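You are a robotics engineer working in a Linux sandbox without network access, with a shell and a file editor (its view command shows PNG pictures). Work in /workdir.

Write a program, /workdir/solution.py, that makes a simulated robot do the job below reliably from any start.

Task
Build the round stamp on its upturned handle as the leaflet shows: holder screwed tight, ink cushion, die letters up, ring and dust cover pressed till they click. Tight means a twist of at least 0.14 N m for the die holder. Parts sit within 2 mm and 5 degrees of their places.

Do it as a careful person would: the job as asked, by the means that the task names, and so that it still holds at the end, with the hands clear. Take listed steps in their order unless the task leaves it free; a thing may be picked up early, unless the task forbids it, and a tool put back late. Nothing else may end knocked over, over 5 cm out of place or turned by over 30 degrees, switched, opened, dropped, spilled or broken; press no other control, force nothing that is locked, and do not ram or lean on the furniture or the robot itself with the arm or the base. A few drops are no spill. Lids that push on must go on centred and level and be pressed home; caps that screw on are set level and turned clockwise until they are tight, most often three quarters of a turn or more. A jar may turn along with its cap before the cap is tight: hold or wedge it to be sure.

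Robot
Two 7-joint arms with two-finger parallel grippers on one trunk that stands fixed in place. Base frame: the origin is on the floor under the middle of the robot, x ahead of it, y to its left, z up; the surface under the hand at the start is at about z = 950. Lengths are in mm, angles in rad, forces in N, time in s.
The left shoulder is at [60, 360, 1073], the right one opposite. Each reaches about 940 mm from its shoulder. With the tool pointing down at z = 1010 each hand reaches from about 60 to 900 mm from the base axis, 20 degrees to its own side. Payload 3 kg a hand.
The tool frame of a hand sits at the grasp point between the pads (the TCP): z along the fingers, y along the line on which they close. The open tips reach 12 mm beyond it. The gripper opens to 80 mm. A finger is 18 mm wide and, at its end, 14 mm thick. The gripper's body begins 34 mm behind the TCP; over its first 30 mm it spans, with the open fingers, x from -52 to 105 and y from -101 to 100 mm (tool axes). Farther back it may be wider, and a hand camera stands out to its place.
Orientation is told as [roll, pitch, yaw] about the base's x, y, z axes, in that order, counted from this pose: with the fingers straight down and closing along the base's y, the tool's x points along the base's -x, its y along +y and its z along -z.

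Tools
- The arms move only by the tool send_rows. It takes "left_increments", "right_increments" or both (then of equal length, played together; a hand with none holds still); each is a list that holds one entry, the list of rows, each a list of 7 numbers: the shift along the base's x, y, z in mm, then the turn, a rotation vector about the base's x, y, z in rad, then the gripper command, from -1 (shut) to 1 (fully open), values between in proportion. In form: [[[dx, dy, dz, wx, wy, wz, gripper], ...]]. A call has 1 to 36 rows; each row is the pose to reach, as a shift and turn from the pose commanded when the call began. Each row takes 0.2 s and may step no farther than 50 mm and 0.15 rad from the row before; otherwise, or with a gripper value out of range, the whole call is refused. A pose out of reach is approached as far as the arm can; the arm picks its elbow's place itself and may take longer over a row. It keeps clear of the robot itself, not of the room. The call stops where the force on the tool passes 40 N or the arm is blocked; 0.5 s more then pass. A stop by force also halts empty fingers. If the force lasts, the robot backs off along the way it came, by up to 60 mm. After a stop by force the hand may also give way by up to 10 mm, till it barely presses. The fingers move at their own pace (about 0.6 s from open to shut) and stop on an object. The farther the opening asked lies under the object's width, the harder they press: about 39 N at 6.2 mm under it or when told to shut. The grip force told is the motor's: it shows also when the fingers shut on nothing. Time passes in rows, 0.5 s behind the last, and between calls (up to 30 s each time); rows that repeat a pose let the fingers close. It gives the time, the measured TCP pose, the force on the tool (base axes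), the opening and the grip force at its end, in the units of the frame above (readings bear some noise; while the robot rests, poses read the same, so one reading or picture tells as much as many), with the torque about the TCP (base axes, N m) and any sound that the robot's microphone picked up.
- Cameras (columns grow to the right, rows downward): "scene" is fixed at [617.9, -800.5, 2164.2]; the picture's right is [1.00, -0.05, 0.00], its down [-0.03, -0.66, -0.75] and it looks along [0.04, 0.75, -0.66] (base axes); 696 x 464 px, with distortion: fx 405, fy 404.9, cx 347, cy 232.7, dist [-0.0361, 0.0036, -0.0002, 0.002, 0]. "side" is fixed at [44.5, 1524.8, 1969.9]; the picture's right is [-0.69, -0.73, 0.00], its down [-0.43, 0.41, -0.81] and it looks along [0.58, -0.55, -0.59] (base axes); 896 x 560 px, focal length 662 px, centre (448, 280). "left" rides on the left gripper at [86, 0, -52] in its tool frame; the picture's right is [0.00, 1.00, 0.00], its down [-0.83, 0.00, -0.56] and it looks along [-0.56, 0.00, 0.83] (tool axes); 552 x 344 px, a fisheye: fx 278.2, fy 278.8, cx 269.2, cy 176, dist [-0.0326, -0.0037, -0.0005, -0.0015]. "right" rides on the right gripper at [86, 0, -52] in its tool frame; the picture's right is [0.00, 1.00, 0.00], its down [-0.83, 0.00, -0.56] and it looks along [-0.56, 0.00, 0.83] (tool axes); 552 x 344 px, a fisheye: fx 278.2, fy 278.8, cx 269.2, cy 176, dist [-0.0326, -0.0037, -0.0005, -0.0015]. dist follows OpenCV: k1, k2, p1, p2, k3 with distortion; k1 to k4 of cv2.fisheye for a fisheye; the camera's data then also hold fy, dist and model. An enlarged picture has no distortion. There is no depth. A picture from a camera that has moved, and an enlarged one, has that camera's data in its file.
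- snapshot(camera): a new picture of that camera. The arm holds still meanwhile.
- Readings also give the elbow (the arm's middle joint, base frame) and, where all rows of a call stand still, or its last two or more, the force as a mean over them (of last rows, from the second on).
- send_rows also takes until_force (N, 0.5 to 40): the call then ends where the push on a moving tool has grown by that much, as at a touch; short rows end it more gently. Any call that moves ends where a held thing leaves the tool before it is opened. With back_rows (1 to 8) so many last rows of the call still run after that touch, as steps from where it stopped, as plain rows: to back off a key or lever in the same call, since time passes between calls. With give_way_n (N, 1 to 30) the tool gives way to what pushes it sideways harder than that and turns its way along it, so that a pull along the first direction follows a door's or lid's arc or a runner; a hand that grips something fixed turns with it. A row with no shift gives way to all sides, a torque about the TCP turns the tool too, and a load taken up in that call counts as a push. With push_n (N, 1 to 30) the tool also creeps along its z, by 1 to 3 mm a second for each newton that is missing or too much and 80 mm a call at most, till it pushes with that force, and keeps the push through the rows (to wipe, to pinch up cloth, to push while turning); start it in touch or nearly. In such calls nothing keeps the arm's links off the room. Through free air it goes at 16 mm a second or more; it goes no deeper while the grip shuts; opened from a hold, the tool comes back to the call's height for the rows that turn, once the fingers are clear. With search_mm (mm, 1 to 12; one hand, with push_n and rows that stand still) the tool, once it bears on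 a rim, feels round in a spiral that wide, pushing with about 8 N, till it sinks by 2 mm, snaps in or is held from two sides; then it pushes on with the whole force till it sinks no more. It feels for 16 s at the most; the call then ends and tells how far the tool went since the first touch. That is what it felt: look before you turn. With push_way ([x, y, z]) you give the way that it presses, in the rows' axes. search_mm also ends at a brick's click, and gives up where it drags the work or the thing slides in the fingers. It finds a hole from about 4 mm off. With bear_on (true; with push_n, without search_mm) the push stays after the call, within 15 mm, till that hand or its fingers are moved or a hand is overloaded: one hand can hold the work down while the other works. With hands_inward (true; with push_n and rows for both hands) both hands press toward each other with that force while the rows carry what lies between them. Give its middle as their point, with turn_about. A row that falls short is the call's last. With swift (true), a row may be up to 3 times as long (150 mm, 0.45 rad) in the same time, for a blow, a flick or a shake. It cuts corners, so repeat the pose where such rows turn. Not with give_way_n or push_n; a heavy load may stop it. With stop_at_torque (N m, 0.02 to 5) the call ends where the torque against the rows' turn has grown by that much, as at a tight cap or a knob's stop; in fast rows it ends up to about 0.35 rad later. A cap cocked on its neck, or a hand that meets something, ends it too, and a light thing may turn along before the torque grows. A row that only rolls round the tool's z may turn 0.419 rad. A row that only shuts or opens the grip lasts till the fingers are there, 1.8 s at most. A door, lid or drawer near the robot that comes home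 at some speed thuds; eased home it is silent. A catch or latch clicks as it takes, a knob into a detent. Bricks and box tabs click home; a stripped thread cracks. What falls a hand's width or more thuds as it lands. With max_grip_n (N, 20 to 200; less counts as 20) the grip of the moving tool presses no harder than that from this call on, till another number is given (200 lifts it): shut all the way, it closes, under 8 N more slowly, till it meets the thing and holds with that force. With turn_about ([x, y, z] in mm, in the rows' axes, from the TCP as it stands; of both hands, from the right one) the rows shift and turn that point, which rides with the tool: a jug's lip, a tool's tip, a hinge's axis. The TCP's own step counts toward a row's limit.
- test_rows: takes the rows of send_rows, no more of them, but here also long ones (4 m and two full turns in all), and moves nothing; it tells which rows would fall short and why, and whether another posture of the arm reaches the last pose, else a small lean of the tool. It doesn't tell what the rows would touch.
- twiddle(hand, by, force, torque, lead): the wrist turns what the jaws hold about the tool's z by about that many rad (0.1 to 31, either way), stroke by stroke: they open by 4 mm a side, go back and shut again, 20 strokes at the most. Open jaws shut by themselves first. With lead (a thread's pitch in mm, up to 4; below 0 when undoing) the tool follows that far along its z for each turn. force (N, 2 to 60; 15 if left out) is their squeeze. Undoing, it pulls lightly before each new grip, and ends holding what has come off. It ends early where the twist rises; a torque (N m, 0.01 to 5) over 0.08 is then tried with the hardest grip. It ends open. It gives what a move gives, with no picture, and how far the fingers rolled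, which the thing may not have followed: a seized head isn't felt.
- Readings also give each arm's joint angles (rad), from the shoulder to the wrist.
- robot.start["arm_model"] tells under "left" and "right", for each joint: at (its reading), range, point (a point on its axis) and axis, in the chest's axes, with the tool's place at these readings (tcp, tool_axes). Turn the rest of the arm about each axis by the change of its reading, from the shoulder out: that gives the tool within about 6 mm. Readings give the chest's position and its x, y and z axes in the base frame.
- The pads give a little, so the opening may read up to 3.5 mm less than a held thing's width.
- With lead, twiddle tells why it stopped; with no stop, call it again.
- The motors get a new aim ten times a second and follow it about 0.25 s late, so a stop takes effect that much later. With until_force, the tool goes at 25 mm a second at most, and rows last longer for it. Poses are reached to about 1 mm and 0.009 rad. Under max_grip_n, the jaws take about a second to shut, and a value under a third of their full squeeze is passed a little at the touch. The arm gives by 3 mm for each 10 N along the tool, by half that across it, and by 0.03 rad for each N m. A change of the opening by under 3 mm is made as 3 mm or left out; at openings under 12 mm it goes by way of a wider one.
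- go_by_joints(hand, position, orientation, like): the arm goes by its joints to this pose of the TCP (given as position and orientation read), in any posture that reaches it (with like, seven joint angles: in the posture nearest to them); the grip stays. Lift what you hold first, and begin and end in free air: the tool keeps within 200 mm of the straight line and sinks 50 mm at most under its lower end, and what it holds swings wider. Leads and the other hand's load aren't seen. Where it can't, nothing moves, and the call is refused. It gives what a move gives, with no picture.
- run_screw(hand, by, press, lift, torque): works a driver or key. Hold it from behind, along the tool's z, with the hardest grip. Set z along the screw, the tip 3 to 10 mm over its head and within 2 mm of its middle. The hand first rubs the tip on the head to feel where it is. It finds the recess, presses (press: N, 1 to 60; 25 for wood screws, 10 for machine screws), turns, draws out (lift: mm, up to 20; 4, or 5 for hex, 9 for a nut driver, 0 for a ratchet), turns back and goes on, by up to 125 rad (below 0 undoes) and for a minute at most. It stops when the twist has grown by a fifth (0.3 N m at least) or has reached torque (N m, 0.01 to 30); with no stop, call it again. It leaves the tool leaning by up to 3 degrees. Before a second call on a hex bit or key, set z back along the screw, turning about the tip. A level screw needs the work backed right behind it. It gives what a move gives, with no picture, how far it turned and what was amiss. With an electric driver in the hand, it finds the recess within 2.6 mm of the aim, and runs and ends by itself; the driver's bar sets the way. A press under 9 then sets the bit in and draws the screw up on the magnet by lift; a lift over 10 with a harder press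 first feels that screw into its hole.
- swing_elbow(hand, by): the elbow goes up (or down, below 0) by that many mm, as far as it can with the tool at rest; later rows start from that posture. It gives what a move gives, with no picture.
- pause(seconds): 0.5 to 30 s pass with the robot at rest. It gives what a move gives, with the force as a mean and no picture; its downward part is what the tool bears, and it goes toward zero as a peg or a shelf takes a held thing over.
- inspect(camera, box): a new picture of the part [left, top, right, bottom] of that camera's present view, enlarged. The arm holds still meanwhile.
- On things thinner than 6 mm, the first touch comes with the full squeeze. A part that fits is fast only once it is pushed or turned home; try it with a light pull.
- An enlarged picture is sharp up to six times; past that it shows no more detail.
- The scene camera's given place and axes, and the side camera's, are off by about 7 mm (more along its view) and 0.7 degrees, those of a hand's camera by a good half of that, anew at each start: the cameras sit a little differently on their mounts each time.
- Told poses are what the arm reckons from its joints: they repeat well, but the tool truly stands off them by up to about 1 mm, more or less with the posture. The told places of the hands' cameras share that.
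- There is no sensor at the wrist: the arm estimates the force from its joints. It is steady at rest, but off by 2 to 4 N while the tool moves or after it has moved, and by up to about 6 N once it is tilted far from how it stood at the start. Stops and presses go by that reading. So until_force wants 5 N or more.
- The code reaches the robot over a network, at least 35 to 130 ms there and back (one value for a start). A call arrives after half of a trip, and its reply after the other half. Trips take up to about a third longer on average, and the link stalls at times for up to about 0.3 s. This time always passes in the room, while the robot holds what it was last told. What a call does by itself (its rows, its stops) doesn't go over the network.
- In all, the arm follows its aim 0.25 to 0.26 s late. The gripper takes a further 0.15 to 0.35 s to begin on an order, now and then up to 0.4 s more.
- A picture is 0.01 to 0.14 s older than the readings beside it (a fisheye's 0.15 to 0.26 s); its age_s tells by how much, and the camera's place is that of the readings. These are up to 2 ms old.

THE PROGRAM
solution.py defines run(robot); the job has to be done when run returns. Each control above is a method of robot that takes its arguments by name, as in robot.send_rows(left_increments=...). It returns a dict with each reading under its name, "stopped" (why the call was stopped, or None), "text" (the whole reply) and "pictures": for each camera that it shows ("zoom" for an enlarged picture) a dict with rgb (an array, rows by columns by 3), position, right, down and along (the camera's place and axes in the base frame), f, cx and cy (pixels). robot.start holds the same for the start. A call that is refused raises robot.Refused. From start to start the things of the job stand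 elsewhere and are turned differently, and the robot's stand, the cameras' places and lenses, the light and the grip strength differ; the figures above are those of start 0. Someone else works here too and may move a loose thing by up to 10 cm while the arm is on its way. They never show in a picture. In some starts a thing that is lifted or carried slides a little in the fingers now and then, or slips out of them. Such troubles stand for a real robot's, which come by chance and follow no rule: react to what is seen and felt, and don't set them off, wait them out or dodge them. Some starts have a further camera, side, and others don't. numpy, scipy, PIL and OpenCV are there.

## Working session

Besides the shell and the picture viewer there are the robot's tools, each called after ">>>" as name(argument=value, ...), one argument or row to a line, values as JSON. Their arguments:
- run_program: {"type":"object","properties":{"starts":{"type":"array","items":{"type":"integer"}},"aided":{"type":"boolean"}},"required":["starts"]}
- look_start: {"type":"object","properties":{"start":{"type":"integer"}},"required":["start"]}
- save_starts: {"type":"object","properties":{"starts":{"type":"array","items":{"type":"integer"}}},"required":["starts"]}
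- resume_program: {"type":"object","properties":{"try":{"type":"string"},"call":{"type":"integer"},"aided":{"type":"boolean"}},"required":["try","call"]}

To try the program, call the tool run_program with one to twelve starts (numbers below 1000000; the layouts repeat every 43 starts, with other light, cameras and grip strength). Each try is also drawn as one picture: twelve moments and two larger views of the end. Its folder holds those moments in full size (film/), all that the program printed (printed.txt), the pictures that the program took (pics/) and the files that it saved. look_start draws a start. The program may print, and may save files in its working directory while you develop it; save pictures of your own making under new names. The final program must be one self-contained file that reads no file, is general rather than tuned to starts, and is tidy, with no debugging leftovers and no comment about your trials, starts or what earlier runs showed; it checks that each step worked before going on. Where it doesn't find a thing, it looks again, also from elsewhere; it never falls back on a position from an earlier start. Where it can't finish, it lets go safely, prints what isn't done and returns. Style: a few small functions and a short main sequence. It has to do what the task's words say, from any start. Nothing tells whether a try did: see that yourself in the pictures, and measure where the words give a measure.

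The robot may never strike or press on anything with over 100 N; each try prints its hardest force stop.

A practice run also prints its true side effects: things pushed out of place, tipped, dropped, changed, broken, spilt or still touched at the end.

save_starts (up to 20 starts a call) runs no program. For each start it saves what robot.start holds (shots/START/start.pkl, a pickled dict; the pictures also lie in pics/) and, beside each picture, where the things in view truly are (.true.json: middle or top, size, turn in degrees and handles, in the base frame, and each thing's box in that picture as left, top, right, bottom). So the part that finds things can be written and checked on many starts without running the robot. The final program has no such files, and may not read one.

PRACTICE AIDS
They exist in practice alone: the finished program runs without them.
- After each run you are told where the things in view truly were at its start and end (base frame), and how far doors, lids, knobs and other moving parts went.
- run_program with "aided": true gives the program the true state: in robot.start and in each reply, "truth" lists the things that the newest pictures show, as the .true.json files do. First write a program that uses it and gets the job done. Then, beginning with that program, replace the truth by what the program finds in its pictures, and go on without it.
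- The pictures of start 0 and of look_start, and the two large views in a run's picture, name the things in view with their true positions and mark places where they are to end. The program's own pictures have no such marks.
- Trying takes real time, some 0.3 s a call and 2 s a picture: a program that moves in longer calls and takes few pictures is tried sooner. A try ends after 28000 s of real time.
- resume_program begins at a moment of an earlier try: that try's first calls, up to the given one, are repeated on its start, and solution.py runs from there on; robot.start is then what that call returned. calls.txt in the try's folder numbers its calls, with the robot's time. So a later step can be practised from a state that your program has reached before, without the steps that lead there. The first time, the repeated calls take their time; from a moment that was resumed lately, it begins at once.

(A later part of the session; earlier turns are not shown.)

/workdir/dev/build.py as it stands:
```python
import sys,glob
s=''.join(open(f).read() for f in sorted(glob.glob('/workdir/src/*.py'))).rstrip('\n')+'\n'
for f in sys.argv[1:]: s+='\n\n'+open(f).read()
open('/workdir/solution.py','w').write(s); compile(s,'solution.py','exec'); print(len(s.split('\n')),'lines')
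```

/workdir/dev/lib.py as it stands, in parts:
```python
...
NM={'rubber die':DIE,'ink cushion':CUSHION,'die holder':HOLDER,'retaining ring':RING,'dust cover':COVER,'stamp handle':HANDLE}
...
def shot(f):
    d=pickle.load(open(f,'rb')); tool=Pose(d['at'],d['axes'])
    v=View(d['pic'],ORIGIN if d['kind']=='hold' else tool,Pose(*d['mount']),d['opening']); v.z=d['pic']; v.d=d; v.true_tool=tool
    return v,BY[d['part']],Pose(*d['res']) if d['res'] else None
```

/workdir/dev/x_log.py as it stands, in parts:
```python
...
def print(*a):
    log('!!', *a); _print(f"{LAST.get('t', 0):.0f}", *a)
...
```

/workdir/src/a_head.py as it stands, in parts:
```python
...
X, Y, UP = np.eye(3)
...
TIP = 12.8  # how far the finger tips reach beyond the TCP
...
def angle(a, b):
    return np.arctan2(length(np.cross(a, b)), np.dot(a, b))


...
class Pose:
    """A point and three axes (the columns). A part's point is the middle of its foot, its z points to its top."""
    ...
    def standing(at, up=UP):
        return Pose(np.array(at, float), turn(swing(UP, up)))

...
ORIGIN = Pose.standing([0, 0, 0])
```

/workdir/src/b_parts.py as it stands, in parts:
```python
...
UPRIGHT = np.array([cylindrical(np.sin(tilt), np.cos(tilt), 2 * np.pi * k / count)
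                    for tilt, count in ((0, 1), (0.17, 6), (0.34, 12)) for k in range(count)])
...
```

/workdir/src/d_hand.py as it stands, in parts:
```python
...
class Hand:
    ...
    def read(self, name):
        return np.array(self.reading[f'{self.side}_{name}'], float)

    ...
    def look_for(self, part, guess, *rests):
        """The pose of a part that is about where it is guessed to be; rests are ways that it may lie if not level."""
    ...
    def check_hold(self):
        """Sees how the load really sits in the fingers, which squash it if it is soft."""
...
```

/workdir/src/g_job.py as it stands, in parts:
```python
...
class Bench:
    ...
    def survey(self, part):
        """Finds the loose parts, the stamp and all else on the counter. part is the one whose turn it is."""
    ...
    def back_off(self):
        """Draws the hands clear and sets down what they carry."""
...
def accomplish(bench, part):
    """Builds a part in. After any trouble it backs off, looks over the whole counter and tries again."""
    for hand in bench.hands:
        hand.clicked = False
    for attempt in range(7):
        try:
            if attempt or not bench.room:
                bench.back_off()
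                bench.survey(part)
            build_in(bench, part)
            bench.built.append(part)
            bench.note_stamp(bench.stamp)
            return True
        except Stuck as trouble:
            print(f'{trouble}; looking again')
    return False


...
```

```bash
cd /workdir && python3 - <<'EOF'
f='src/g_job.py'; s=open(f).read()
s=s.replace('''            if attempt or not bench.room:
                bench.back_off()
                bench.survey(part)
''','''            if attempt:
                bench.back_off()
            if attempt or not bench.room:
                bench.survey(part)
''')
open(f,'w').write(s)
EOF
cat > dev/t16.py <<'EOF'
from lib import *
class H(Hand):
    def __init__(s,v): s.v=v
    def view(s,p,tool=None): return s.v
    def picture(s,*a): return None
    pose=ORIGIN
_fit=fit; SH=[]
def fit(*a):
    r=_fit(*a); SH.append(r[0]); return r
for f in sorted(glob.glob('runs/026_start*/*_look_*.pkl'))+sorted(glob.glob('runs/026_start*/*_hold_*.pkl')):
    v,part,res=shot(f); h=H(v); SH.clear(); t=time.time()
    T=[x for n,x in v.d['truth'].items() if NM.get(n) is part][0]
    try:
        if v.d['kind']=='look': p=h.look_for(part,Pose(*v.d['guess']),UPRIGHT,part.fallen)
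        else:
            h.load,h.held=part,Pose.standing(UP*(TIP+part.tips),-UP); h.check_hold(); p=v.true_tool*h.held
        print(f[5:],np.array(SH),'tilt',round(np.degrees(angle(p.z,UP))),T['tilt'],p(part.middle)-T['centre'],round(time.time()-t,1))
    except Stuck as e: print(f[5:],np.array(SH),e)
EOF
python3 dev/t16.py; python3 dev/build.py dev/x_log.py
```

```text
026_start27/019_look_handle.pkl [] tilt 0 0 [ 0.15 -0.01 -0.05] 0.8
026_start27/021_look_handle.pkl [] tilt 0 0 [ 0.38  0.02 -0.03] 0.7
026_start27/022_look_holder.pkl [] the die holder is not where it was
026_start27/039_look_holder.pkl [] tilt 0 0 [0.06 0.01 0.43] 0.8
026_start27/056_look_holder.pkl [] tilt 0 0 [ 0.27 -0.05  0.76] 0.7
026_start27/059_look_holder.pkl [] tilt 0 0 [0.   0.18 0.37] 0.7
026_start27/061_look_handle.pkl [] tilt 0 0 [0.83 0.25 0.15] 0.6
026_start27/063_look_holder.pkl [] tilt 0 0 [-0.48  0.43  0.18] 0.9
026_start27/073_look_holder.pkl [] the die holder is not where it was
026_start27/090_look_holder.pkl [] tilt 0 0 [0.16 0.26 0.33] 0.8
026_start27/100_look_holder.pkl [] the die holder is not where it was
026_start27/117_look_holder.pkl [] tilt 0 0 [-0.53  0.1   0.48] 0.8
026_start27/127_look_holder.pkl [] the die holder is not where it was
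026_start27/128_look_cushion.pkl [] tilt 0 0 [ 0.66 -0.39  0.36] 0.7
026_start27/130_look_holder.pkl [] the die holder is not where it was
026_start27/148_look_cushion.pkl [] tilt 0 0 [-0.49 -0.59  0.3 ] 0.8
026_start27/150_look_cushion.pkl [] tilt 0 0 [ 0.62 -0.42  0.31] 0.6
026_start27/152_look_holder.pkl [] tilt 0 0 [ 0.73 -0.36  0.33] 0.7
026_start27/153_look_die.pkl [] tilt 0 0 [-0.14  0.33  0.59] 0.7
026_start27/156_look_die.pkl [] tilt 0 0 [0.41 0.16 0.32] 0.8
026_start27/159_look_die.pkl [] tilt 0 0 [0.03 0.16 0.58] 0.7
026_start27/177_look_die.pkl [] tilt 180 180 [-0.57 -0.59  0.52] 0.8
026_start27/178_look_die.pkl [] tilt 180 180 [-0.94  0.22  0.45] 0.7
026_start27/195_look_die.pkl [] tilt 180 180 [-0.2   0.39  0.88] 0.6
026_start27/196_look_die.pkl [] tilt 180 180 [-0.52  0.34  0.45] 0.7
026_start27/213_look_die.pkl [] tilt 180 180 [-0.19  0.01  0.8 ] 0.8
026_start27/214_look_die.pkl [] tilt 180 180 [-0.58  0.49  0.51] 0.8
026_start37/019_look_handle.pkl [] the handle is not where it was
026_start37/036_look_handle.pkl [] tilt 0 0 [-0.27  0.06  0.53] 0.7
026_start37/038_look_handle.pkl [] tilt 0 0 [-0.15 -0.28 -0.09] 0.7
026_start37/039_look_holder.pkl [] tilt 0 0 [-0.5  -0.25  0.43] 0.8
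026_start37/041_look_handle.pkl [] tilt 0 0 [-0.08 -0.55  0.28] 0.7
026_start37/043_look_holder.pkl [] tilt 0 0 [ 0.12 -0.16 -0.18] 0.9
026_start37/053_look_holder.pkl [] the die holder is not where it was
026_start37/054_look_cushion.pkl [] tilt 0 0 [ 0.24 -0.18  0.13] 0.8
026_start37/056_look_holder.pkl [] the die holder is not where it was
026_start37/057_look_die.pkl [] tilt 0 0 [-0.26 -0.05  0.72] 0.8
026_start37/060_look_die.pkl [] tilt 0 0 [-0.06  0.21  0.34] 0.8
026_start37/062_look_holder.pkl [] tilt 0 0 [0.74 0.1  0.49] 0.8
026_start37/063_look_ring.pkl [] tilt 0 0 [-0.21 -0.14  0.9 ] 0.8
026_start37/065_look_holder.pkl [] tilt 0 0 [ 0.26 -0.68  0.46] 0.8
026_start37/066_look_ring.pkl [] tilt 0 0 [ 0.1  -0.52 -0.33] 0.7
026_start37/067_look_cover.pkl [] tilt 0 0 [0.67 0.48 1.06] 0.8
026_start37/069_look_ring.pkl [] tilt 0 0 [-0.11 -0.27  0.19] 0.9
026_start37/070_look_cover.pkl [] tilt 0 0 [-0.18  0.16  0.8 ] 0.9
026_start27/020_hold_handle.pkl [] tilt 0 0 [ 0.18 -0.52 -0.27] 0.1
026_start27/057_hold_holder.pkl [] tilt 1 0 [0.28 0.03 0.38] 0.1
026_start27/058_hold_holder.pkl [] tilt 1 1 [ 0.17 -0.16  0.48] 0.2
026_start27/060_hold_holder.pkl [] tilt 1 0 [0.61 0.25 0.71] 0.1
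026_start27/129_hold_cushion.pkl [] tilt 1 0 [ 0.56 -0.62  1.07] 0.1
026_start27/131_hold_cushion.pkl [] tilt 1 1 [0.46 0.61 0.02] 0.1
026_start27/149_hold_cushion.pkl [] tilt 14 14 [ 0.31 -0.3  -0.58] 0.1
026_start27/151_hold_cushion.pkl [] tilt 1 1 [ 0.57 -0.84 -0.14] 0.1
026_start27/154_hold_die.pkl [] tilt 1 1 [-0.1   0.21  0.92] 0.1
026_start27/155_hold_die.pkl [] tilt 2 3 [0.07 0.09 0.63] 0.1
026_start27/157_hold_die.pkl [] tilt 1 1 [ 0.37 -0.14  1.04] 0.1
026_start27/158_hold_die.pkl [] tilt 3 4 [-0.13 -0.71  0.01] 0.1
026_start27/160_hold_die.pkl [] tilt 0 0 [ 0.39 -0.06  0.51] 0.1
026_start37/037_hold_handle.pkl [] tilt 0 0 [ 0.4  -0.45 -0.1 ] 0.1
026_start37/040_hold_holder.pkl [] tilt 0 0 [ 0.4  -0.34 -0.21] 0.1
026_start37/055_hold_cushion.pkl [] tilt 2 1 [0.47 0.04 0.55] 0.1
026_start37/058_hold_die.pkl [] tilt 0 0 [-0.17  0.52 -0.01] 0.1
026_start37/059_hold_die.pkl [] tilt 2 2 [0.62 0.11 0.14] 0.1
026_start37/061_hold_die.pkl [] tilt 0 0 [ 0.1  -0.25  1.05] 0.1
026_start37/064_hold_ring.pkl [] tilt 0 0 [-0.48 -0.69 -0.1 ] 0.1
026_start37/068_hold_cover.pkl [] tilt 0 0 [0.   0.35 0.61] 0.1
1103 lines
```

>>> run_program(
  starts=[4,6],
  aided=true,
)

```text
start 4: the program ran to its end; ended at 727 s after 395 calls; force stops 0; side effects: none; picture: runs/030_start4/film.png
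truly, at the start (base frame, mm): stamp handle middle [600.0, 113.0, 982.0], turned -116.0 degrees; ink cushion middle [579.0, -120.0, 973.0], turned -85.0 degrees; rubber die middle [586.0, -199.0, 974.0], turned -85.0 degrees; die holder middle [545.0, -3.0, 971.0], turned -127.0 degrees; retaining ring middle [705.0, -71.0, 965.0], turned 18.0 degrees; dust cover middle [663.0, -212.0, 968.0], turned 27.0 degrees; invoice book middle [478.0, 200.0, 954.0], turned -90.0 degrees; ink pad middle [470.0, -230.0, 957.0], turned -90.0 degrees; stamp parts board middle [619.0, -116.0, 960.0], turned -85.0 degrees; copia fiel stamp middle [458.0, -100.0, 980.0], turned -90.0 degrees; round stamp leaflet middle [680.0, 374.0, 1083.0], turned -92.0 degrees; pagado stamp middle [458.0, 0.0, 980.0], turned -90.0 degrees; tape dispenser roll middle [790.0, -324.0, 1022.0], turned to 0.0 degrees (shut 0.0, open 360.0); tape dispenser middle [745.0, -321.0, 989.0], turned -94.0 degrees; order book middle [478.0, 400.0, 954.0], turned -90.0 degrees; pink counter display middle [904.0, -311.0, 1092.0], turned -90.0 degrees
truly, at the end (base frame, mm): stamp handle middle [323.0, -52.0, 982.0], turned 32.0 degrees; ink cushion middle [579.0, -120.0, 973.0], turned -85.0 degrees; rubber die middle [586.0, -199.0, 974.0], turned -85.0 degrees; die holder middle [323.0, -52.0, 1016.0], turned 59.0 degrees; retaining ring middle [705.0, -71.0, 965.0], turned 18.0 degrees; dust cover middle [663.0, -212.0, 968.0], turned 27.0 degrees; order book middle [478.0, 400.0, 954.0], turned -90.0 degrees; ink pad middle [470.0, -230.0, 957.0], turned -90.0 degrees; invoice book middle [478.0, 200.0, 954.0], turned -90.0 degrees; bank card middle [475.0, 600.0, 951.0], turned -98.0 degrees
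truly, parts that move: tape dispenser roll turns from 0 (shut) to 360 (open) degrees: 0 at the start, 0 to 0 on the way, 0 at the end
166 the fingers did not get a proper hold of the die holder; looking again
288 the fingers did not get a proper hold of the die holder; looking again
364 the die holder is not where it was; looking again
438 the die holder is not where it was; looking again
512 the die holder is not where it was; looking again
556 the die holder is nowhere to be seen; looking again
719 the fingers did not get a proper hold of the die holder; looking again
719 Not built in: die holder, ink cushion, rubber die, retaining ring, dust cover

start 6: the program ran to its end; ended at 962 s after 534 calls; force stops 0; side effects: none; picture: runs/030_start6/film.png
truly, at the start (base frame, mm): stamp handle middle [660.0, 110.0, 982.0], turned -75.0 degrees; ink cushion middle [635.0, -88.0, 973.0], turned -96.0 degrees; rubber die middle [626.0, -168.0, 974.0], turned -96.0 degrees; die holder middle [675.0, 15.0, 971.0], turned 6.0 degrees; retaining ring middle [757.0, -49.0, 966.0], turned -82.0 degrees; dust cover middle [743.0, -211.0, 965.0], turned 23.0 degrees; copia fiel stamp middle [508.0, -100.0, 980.0], turned -90.0 degrees; ink pad middle [520.0, -230.0, 957.0], turned -90.0 degrees; round stamp leaflet middle [770.0, 383.0, 1083.0], turned -92.0 degrees; pagado stamp middle [508.0, 0.0, 980.0], turned -90.0 degrees; invoice book middle [528.0, 200.0, 954.0], turned -90.0 degrees; red jar lid middle [965.0, 184.0, 1124.0], turned -90.0 degrees; stamp parts board middle [674.0, -92.0, 960.0], turned -96.0 degrees; order book middle [528.0, 400.0, 954.0], turned -90.0 degrees; highlighter middle [937.0, 174.0, 1051.0], turned 19.0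 degrees; highlighter middle [945.0, 206.0, 1038.0], turned -48.0 degrees
truly, at the end (base frame, mm): stamp handle middle [357.0, -54.0, 982.0], turned -79.0 degrees; ink cushion middle [635.0, -88.0, 973.0], turned -96.0 degrees; rubber die middle [626.0, -168.0, 974.0], turned -96.0 degrees; die holder middle [357.0, -54.0, 1016.0], turned 18.0 degrees; retaining ring middle [757.0, -49.0, 966.0], turned -82.0 degrees; dust cover middle [743.0, -211.0, 965.0], turned 23.0 degrees; order book middle [528.0, 400.0, 954.0], turned -90.0 degrees; ink pad middle [520.0, -230.0, 957.0], turned -90.0 degrees; invoice book middle [528.0, 200.0, 954.0], turned -90.0 degrees; bank card middle [525.0, 600.0, 951.0], turned -98.0 degrees
truly, parts that move: tape dispenser roll turns from 0 (shut) to 360 (open) degrees: 0 at the start, 0 to 0 on the way, 0 at the end
78 the handle is not where it was; looking again
289 the fingers did not get a proper hold of the die holder; looking again
332 the handle is nowhere to be seen; looking again
490 the fingers did not get a proper hold of the die holder; looking again
640 the fingers did not get a proper hold of the die holder; looking again
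684 the handle is nowhere to be seen; looking again
884 the fingers did not get a proper hold of the die holder; looking again
954 the die holder is not where it was; looking again
954 Not built in: die holder, ink cushion, rubber die, retaining ring, dust cover
```

```bash
cd /workdir; cat src/d_hand.py
```

```text
# ---------------------------------------------------------------- the hands

class Hand:
    """One arm with its gripper and its camera. load is the part that it carries, held that part's pose in the tool."""

    def __init__(self, robot, side):
        self.robot, self.side, self.reading = robot, side, robot.start
        self.outward = Y if side == 'left' else -Y
        self.shoulder = np.add(robot.start['chest position'], robot.start['arm_model'][side]['point'][1])
        self.home = Pose.of_tool(X * 300 + self.outward * 400 + UP * (CEILING + 35), -self.outward[1] * np.pi / 2)
        self.opening, self.mount, self.load, self.held, self.clicked = 80, None, None, None, False

    def read(self, name):
        return np.array(self.reading[f'{self.side}_{name}'], float)

    @property
    def pose(self):
        turned = Rotation.from_euler('xyz', self.read('orientation'))
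        return Pose(self.read('position'), turned.as_matrix() @ FINGERS_DOWN)

    def middle_yaw(self, at):
        """The yaw at which the wrist stands in the middle of its range when the tool is at this place."""
        away = at - self.shoulder
        return np.arctan2(away[1], away[0]) - 0.82 * self.outward[1]

    def attitude(self, pose):
        """A tool pose's lean (a level rotation vector) and its yaw within the wrist's range."""
        lean = swing(-UP, pose.z)
        ahead = -turn(-lean) @ pose.axes[:, 0]
        middle = self.middle_yaw(pose.at)
        return lean, middle + (np.arctan2(ahead[1], ahead[0]) - middle + np.pi) % (2 * np.pi) - np.pi

    def between(self, start, goal, step=40):
        """Poses along a straight move, with the wrist turning the way that it can."""
        a, b = (np.r_[pose.at, *self.attitude(pose)] for pose in (start, goal))
        count = int(max(length((b - a)[:3]) / step, length((b - a)[3:]) / 0.13)) + 1
        return [Pose.of_tool(c[:3], c[6], c[3:6]) for c in np.linspace(a, b, count + 1)[1:]]

    def rise(self):
        return self.pose + UP * (self.home.at[2] - self.pose.at[2])

    def rolled(self, by, step=0.4):
        """Poses along a turn round the tool's own axis, anticlockwise as seen from behind."""
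        here = self.pose
        return [here * Pose(np.zeros(3), turn(-UP * a)) for a in np.linspace(0, by, int(abs(by) / step) + 2)[1:]]

    def level(self, at):
        """The tool pose that points inward, level, with the camera below."""
        return Pose.of_tool(at, -self.outward[1] * np.pi / 2, -self.outward[1] * X * np.pi / 2)

    def holding(self, place, yaw=None):
        """The tool pose that rests the load on a place: upright if it is held by its top, else as it is held."""
        axes = Pose.of_tool(place, self.middle_yaw(place) if yaw is None else yaw).axes
        if self.held.z[2] < -0.5:
            axes = turn(swing(axes @ self.held.z, UP)) @ axes
        return Pose(self.load.resting(place, axes @ self.held.z).at - axes @ self.held.at, axes)

    def send(self, poses, **options):
        """Plays the poses as rows. Tells why the call was stopped, if it was."""
        here = self.pose
        rows = [np.r_[pose.at - here.at, turn_vector(pose.axes @ here.axes.T), self.opening / 40 - 1].tolist()
                for pose in poses]
        try:
            self.reading = self.robot.send_rows(**{f'{self.side}_increments': [rows]}, **options)
        except self.robot.Refused as refusal:
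            raise Stuck(f'the {self.side} hand refused a move: {refusal}') from None
        self.clicked |= bool(re.search('heard.*(snap|click)', self.reading['text']))
        if self.load and self.read('grip_width') < self.load.width - 9:
            part, self.load = self.load, None
            raise Stuck(f'the {part.name} is not in the fingers')
        return self.reading['stopped']

    def play(self, poses, **options):
        """Plays any number of poses and rests at the last. Tells whether it was stopped on the way."""
        calls = np.array_split(np.array(poses + poses[-1:] * 2), len(poses) // 22 + 1)
        return any(self.send(some, **options) for some in calls)

    def move(self, *goals):
        if self.play([pose for leg in zip((self.pose, *goals), goals) for pose in self.between(*leg)]):
            raise Stuck(f'the {self.side} hand was stopped: {self.reading["stopped"]}')
        if length(self.pose.at - goals[-1].at) > 12:
            raise Stuck(f'the {self.side} hand did not get there')

    def move_exactly(self, goal):
        for _ in range(3):
            self.move(goal)
            if length((self.pose.at - goal.at) * [1, 1, 0.4]) < 0.4:
                break

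    def draw_back(self, by):
        self.move(self.pose + -by * self.pose.z)

    def feel(self, goal, step=1.5):
        """Moves slowly toward the goal. Tells whether it met something; it goes on once after a first touch."""
        return all(self.play(self.between(self.pose, goal, step), until_force=force) for force in (6, 7))

    def push(self, force, poses):
        return self.send(poses, push_n=force, push_way=[0, 0, -1])

    def unload(self):
        for _ in range(4):
            if self.read('ft_force')[2] > 5:
                self.send([self.pose + UP * 0.33 * (self.read('ft_force')[2] - 1)] * 2)

    def set_opening(self, opening):
        self.opening = opening
        self.send([self.pose] * 5)

    def shut_on(self, part, width):
        self.set_opening(0)
        if not width - 9 < self.read('grip_width') < width + 2:
            self.set_opening(width + 16)
            raise Stuck(f'the fingers did not get a proper hold of the {part.name}')

    def pick(self, part, pose, grip, width):
        """From a hand's breadth before a grip, closes in on a part and takes hold of it."""
        if self.feel(grip, 3) and length(self.pose.at - grip.at) > 2.5:
            raise Stuck(f'the fingers met something beside the {part.name}')
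        self.move_exactly(grip)
        self.shut_on(part, width)
        self.load, self.held = part, grip.inverse() * pose

    def release(self):
        self.unload()
        self.load = None
        self.set_opening(min(self.read('grip_width') + 16, 80))

    def enlarge(self, box):
        return self.robot.inspect(camera=self.side, box=[int(edge) for edge in box])['pictures']['zoom']

    def picture(self, point, radius):
        """An enlarged picture of what lies within the radius of a point."""
        lens = self.robot.start['pictures'][self.side]
        seen = (self.pose * (self.mount or CAMERA)).inverse()(point)
        middle = [lens['cx'], lens['cy']] + lens['f'] * angle(seen, UP) * unit(seen[:2])
        half, size = max(lens['f'] * np.arctan(radius / length(seen)), 46), np.array(lens['rgb'].shape[1::-1])
        middle = np.clip(middle, 0, size)
        return self.enlarge(np.r_[np.maximum(middle - half, 0), np.minimum(middle + half, size)])

    def view(self, picture, tool=None):
        return View(picture, tool or self.pose, self.mount, self.read('grip_width'))

    def calibrate(self):
        """Finds how the camera sits from the open fingers, over other ground if they are not made out at first."""
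        for _ in range(4):
            share, self.mount = camera_mount(self.picture(self.pose(UP * 3), 72))
            if share > 0.75:
                return
            self.mount = None
            self.move(self.pose + (X - self.outward) * 30)
        raise Stuck(f'the {self.side} camera does not make out its fingers')

    def look_for(self, part, guess, *rests):
        """The pose of a part that is about where it is guessed to be; rests are ways that it may lie if not level."""
        middle = guess(part.middle)
        view = self.view(self.picture(middle, max(part.radius, part.height / 2) + 20))
        shifts = np.vstack([level_grid(12, 1) + unit(middle - view.eye) * depth for depth in (-8, -4, 0, 4, 8)])
        fits = [fit(part.outline, [part.centred(middle, up) for up in ups], shifts, view, FREE if rests else LEVEL)
                for ups in rests or [[UP]]]
        share, pose = max(fits, key=first)
        level = refine(part.outline, part.centred(pose(part.middle), UP * np.sign(pose.z[2])), [view], LEVEL)
        share, pose = max((share - 0.03, pose), level, key=first)
        if share < part.least_share:
            raise Stuck(f'the {part.name} is not where it was')
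        return pose

    def check_hold(self):
        """Sees how the load really sits in the fingers, which squash it if it is soft."""
        part, middle = self.load, self.held(self.load.middle)
        view = self.view(self.picture(self.pose(middle), max(part.radius, part.height / 2) + 14), ORIGIN)
        squash = np.clip((view.opening + 1.3) / part.width, 0.95, 1) if part.soft else 1

        def outline(eye):
            points, directions, weights = part.outline(eye)
            return points * [1, squash, 1], directions, weights

        tilts = np.arctan2(*self.held.z[::2]) + np.arange(-3, 4) * 0.13
        guesses = [Pose(middle * [1, 0, 1], turn(Y * tilt)) * Pose.standing(-part.middle) for tilt in tilts]
        share, held = fit(outline, guesses, level_grid(9, 0.75)[:, [0, 2, 1]], view, PINCHED)
        if share < part.least_share - 0.1:
            raise Stuck(f'the {part.name} is not made out in the fingers')
        self.held = held
```

```bash
cd /workdir; cat src/g_job.py
```

```text
# ---------------------------------------------------------------- moving about and handling parts

STATIONS = {'right': ((380, 100), (600, 120)), 'left': ((400, 170), (600, 210))}  # ahead and outward


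class Bench:
    """The hands, the room and the stamp so far: the parts that are built in, and where its foot stands."""

    def __init__(self, robot):
        self.hands = [Hand(robot, 'right'), Hand(robot, 'left')]
        self.room, self.stamp, self.built, self.handled, self.surveys = None, None, [], set(), 0

    @property
    def top(self):
        """The uppermost of the hard parts that are built in."""
        return [part for part in self.built if not part.soft][-1]

    def other(self, hand):
        return self.hands[hand is self.hands[0]]

    def where(self, part):
        if part not in self.room.poses:
            raise Stuck(f'the {part.name} is nowhere to be seen')
        return self.room.poses[part]

    def note_stamp(self, foot):
        self.stamp = foot
        self.room.poses.update({part: Pose.standing(foot + UP * part.seat) for part in self.built})

    def on_stamp(self, part):
        pose = self.room.poses.get(part)
        return pose and length((pose.at - self.stamp - UP * part.seat) / [8, 8, 15]) < 1

    def park(self, hand):
        if length(hand.pose.at - hand.home.at) > 20:
            hand.move(*(route(self.room, hand, hand.home) if self.room else [hand.rise(), hand.home]))

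    def travel(self, hand, goal):
        self.park(self.other(hand))
        hand.move(*route(self.room, hand, goal))

    def photograph(self, hand):
        """Four views from the corners of each of a hand's stations, which lie elsewhere in each survey."""
        stations, aside = [], cylindrical(30 * bool(self.surveys), 0, 2.4 * self.surveys)
        for ahead, out in STATIONS[hand.side]:
            stations.append([])
            for x, y in ((0, 0), (0, 60), (60, 60), (60, 0)):
                at = X * (ahead + x) + hand.outward * (out + y) + UP * (CEILING + 20) + aside
                hand.move(Pose.of_tool(at, np.pi, -0.55 * Y))
                if not hand.mount:
                    hand.calibrate()
                stations[-1].append(hand.view(hand.enlarge([40, 0, 500, 344])))
        hand.move(hand.home)
        return stations

    def survey(self, part):
        """Finds the loose parts, the stamp and all else on the counter. part is the one whose turn it is."""
        for hand in self.hands:
            hand.opening = 80
            self.park(hand)
        stations = [station for hand in self.hands for station in self.photograph(hand)]
        self.surveys += 1
        sought = {loose: [(COUNTER + 10, [UP])] for loose in PARTS if loose not in self.built}
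        if part in self.handled:
            sought[part].append((COUNTER + part.seat + 5, [UP]) if self.built else (COUNTER + 10, TOPPLED))
        if self.built:
            sought[self.top] = [(COUNTER + self.top.seat, [UP])]
        self.room = Room(stations, sought)
        if self.built:
            self.note_stamp(self.stamp if self.on_stamp(part) else np.r_[self.where(self.top).at[:2], COUNTER])

    def line_up(self, part):
        """Brings a hand over a loose part and looks at it closely. Gives that hand and its grip."""
        rests = [UPRIGHT, part.fallen] if part in self.handled else [UPRIGHT]
        self.where(part)
        hand, grip = best_grip(self.room, self.hands, part)
        for _ in range(4):
            hand.opening = grip_width(part, self.where(part)) + 16
            self.travel(hand, grip + HOVER)
            looked = hand.pose
            self.room.poses[part] = hand.look_for(part, self.where(part), *rests)
            hand, grip = best_grip(self.room, self.hands, part)
            if length((grip + HOVER).at - looked.at) < 25 and length(turn_vector(grip.axes @ looked.axes.T)) < 0.45:
                return hand, grip
        raise Stuck(f'no steady view of the {part.name}')

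    def take(self, part):
        """Picks up a part. Gives the hand that then holds it by its top."""
        hand, grip = self.line_up(part)
        pose = self.where(part)
        self.handled.add(part)
        hand.opening = grip_width(part, pose) + 16
        hand.move(grip + UP * 33)
        hand.pick(part, pose, grip, grip_width(part, pose))
        del self.room.poses[part]
        hand.move(grip + UP * 45)
        return hand if pose.z[2] > 0.5 else self.hand_over(hand)

    def hand_over(self, giver):
        """Passes a fallen part to the other hand, which takes it by its top with crossed fingers."""
        taker, part = self.other(giver), giver.load
        places = [np.array([x, 0, COUNTER + z]) for z in (190, 230, 270, 310) for x in (430, 380)]
        place = max(places, key=lambda at: min(1.5, *(
            leeway(self.room, hand, [hand.level(at)], gripper_balls(80), part).min() for hand in self.hands)))
        self.travel(giver, giver.level(place))
        giver.check_hold()
        pose = giver.pose * giver.held
        grip = min(grips(part, pose), key=lambda grip: 5 * abs(grip.axes[:, 1] @ giver.pose.axes[:, 1])
                   + abs(taker.attitude(grip)[1] - taker.middle_yaw(place)))
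        taker.opening = part.width + 16
        taker.move(*route(self.room, taker, grip + -100 * grip.z), grip + -33 * grip.z)
        taker.pick(part, pose, grip, part.width)
        giver.release()
        giver.draw_back(80)
        return taker

    def put_down(self, hand, near):
        part, place = hand.load, self.room.free_place(near)
        self.travel(hand, hand.holding(place + UP * 35))
        with suppress(Stuck):
            hand.check_hold()
        hand.move(hand.holding(place + UP * 12))
        hand.feel(hand.holding(place - UP * 12))
        self.room.poses[part] = hand.pose * hand.held
        hand.release()
        hand.draw_back(60)

    def visit(self, part):
        """Brings the nearer hand over a hard part on the stamp and sees where that is. Gives the hand and its pose."""
        hand = min(self.hands, key=lambda hand: length(hand.pose.at - self.stamp))
        guess = Pose.standing(self.stamp + UP * part.seat)
        self.travel(hand, Pose.of_tool(guess(UP * (part.height + 55)), hand.middle_yaw(guess.at)))
        pose = hand.look_for(part, guess)
        self.note_stamp(np.r_[pose.at[:2], self.stamp[2]])
        return hand, pose

    def back_off(self):
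        """Draws the hands clear and sets down what they carry."""
        for hand in sorted(self.hands, key=lambda hand: bool(hand.load)):
            if hand.load and not self.other(hand).load:
                self.put_down(hand, hand.pose.at * [1, 1, 0] + UP * COUNTER)
            elif hand.pose.at[2] < CEILING:
                hand.release()
                hand.draw_back(50)


# ---------------------------------------------------------------- the steps

SWEEP = 2.35  # how far the wrist turns to either side of its middle
THREAD = 4 * 2 * np.pi


def stand_handle(bench):
    """Stands the handle where a hand can turn round it."""
    hand = bench.take(HANDLE)
    bench.put_down(hand, np.array([350, -50, COUNTER]))
    bench.note_stamp(hand.look_for(HANDLE, bench.where(HANDLE)).at)


def lower_on(bench, hand):
    """Looks at the load and at the stamp, and lowers the one on the other. Tells whether it went on."""
    part, top = hand.load, bench.top
    above = UP * (max(done.seat + done.height for done in bench.built) + 14)
    over = hand.holding(bench.stamp + above)
    bench.travel(hand, over + -55 * unit(over.axes[:, 0] * [1, 1, 0]))
    hand.check_hold()
    if part.soft and angle(hand.held.z, -UP) > 0.12:
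        raise Stuck(f'the {part.name} sits askew in the fingers')
    bench.note_stamp(hand.look_for(top, bench.where(top)).at - UP * top.seat)
    hand.move_exactly(hand.holding(bench.stamp + above))
    hand.feel(hand.holding(bench.stamp + UP * (part.lands - 3)))
    if (hand.pose * hand.held).at[2] < bench.stamp[2] + part.lands + 1.8:
        return True
    hand.move(hand.holding(bench.stamp + above))
    return False


def set_on(bench, part):
    """Sets a part on the stamp. The holder gets a first turn, so that its thread takes."""
    hand = bench.take(part)
    if not any(lower_on(bench, hand) for _ in range(3)):
        raise Stuck(f'the {part.name} does not go on the stamp')
    foot = (hand.pose * hand.held).at
    if part is HOLDER:
        hand.push(15, [hand.holding(foot, hand.middle_yaw(foot) - max(by, 0)) for by in np.arange(-5, 13) * 0.13])
    bench.note_stamp(np.r_[foot[:2], bench.stamp[2]])
    hand.release()
    hand.draw_back(30)


def wring(hand):
    """Turns on under the firmest push that the arm keeps up, which holds the handle on the counter meanwhile."""
    firm = 0
    for _ in range(11):
        deeper = np.clip(0.4 * (36 - hand.read('ft_force')[2]), -1, 2.5)
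        if hand.send([pose + -UP * deeper for pose in hand.rolled(-0.39, 0.1)]):
            return False
        firm += hand.read('ft_force')[2] > 34.5
        if firm == 3:
            return True
    return False


def tighten(bench):
    """Screws the holder down stroke by stroke, pushing so that the handle stays, and then wrings it tight."""
    hand, pose = bench.visit(HOLDER)
    at, yaw = pose(UP * (HOLDER.tips + TIP + 0.5)), hand.middle_yaw(pose.at) + SWEEP
    hand.set_opening(HOLDER.width + 16)
    turned, sunk, tight = 0, 0, False
    while not tight and turned < 2.5 * THREAD:
        hand.play(hand.rolled(yaw - hand.attitude(hand.pose)[1]))
        if hand.feel(Pose.of_tool(at, yaw), 4) and hand.pose.at[2] > at[2] + 2:
            raise Stuck('the fingers met something beside the die holder')
        hand.shut_on(HOLDER, HOLDER.width)
        hand.push(30, [hand.pose] * 6)
        height = hand.pose.at[2]
        if turned > 1.1 * THREAD and sunk < 0.7:
            tight = wring(hand)
        else:
            hand.push(30, hand.rolled(-2 * SWEEP))
        turned, sunk = turned + 2 * SWEEP, height - hand.pose.at[2]
        hand.release()
        at = hand.pose.at + UP * 0.6
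        bench.note_stamp(np.r_[at[:2], bench.stamp[2]])
        hand.move(hand.pose + UP * 3)
    hand.draw_back(30)
    if not tight or bench.visit(HOLDER)[1].at[2] > bench.stamp[2] + HOLDER.seat + 1.6:
        raise Stuck('the die holder is not screwed home')


def press(bench, part):
    """Presses a part home with the finger tips: a soft one lightly in its middle, a hard one till it clicks."""
    hand, _ = bench.visit(HOLDER if part.soft else part)
    hand.opening = 0 if part.soft else 38
    top = bench.stamp + UP * (part.seat + part.height + TIP)
    for yaw in hand.middle_yaw(top) + np.array([0, np.pi / 2]):
        hand.move(Pose.of_tool(top + UP * 20, yaw))
        hand.feel(Pose.of_tool(top - UP * 4, yaw))
        if not part.soft:
            hand.push(30, [hand.pose] * 10)
            hand.unload()
        proud = hand.pose.at[2] - top[2]
        hand.draw_back(30)
        if -2.5 < proud < 1.5 and (part.soft or any(hand.clicked for hand in bench.hands)):
            return
    raise Stuck(f'the {part.name} is not home')


def build_in(bench, part):
    if part is HANDLE:
        return stand_handle(bench)
    if not bench.on_stamp(part):
        set_on(bench, part)
    return tighten(bench) if part is HOLDER else press(bench, part)


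def accomplish(bench, part):
    """Builds a part in. After any trouble it backs off, looks over the whole counter and tries again."""
    for hand in bench.hands:
        hand.clicked = False
    for attempt in range(7):
        try:
            if attempt:
                bench.back_off()
            if attempt or not bench.room:
                bench.survey(part)
            build_in(bench, part)
            bench.built.append(part)
            bench.note_stamp(bench.stamp)
            return True
        except Stuck as trouble:
            print(f'{trouble}; looking again')
    return False


def run(robot):
    bench = Bench(robot)
    if not all(accomplish(bench, part) for part in PARTS):
        print('Not built in:', ', '.join(part.name for part in PARTS if part not in bench.built))
        with suppress(Stuck):
            bench.back_off()
    for hand in bench.hands:
        with suppress(Stuck):
            bench.park(hand)
```

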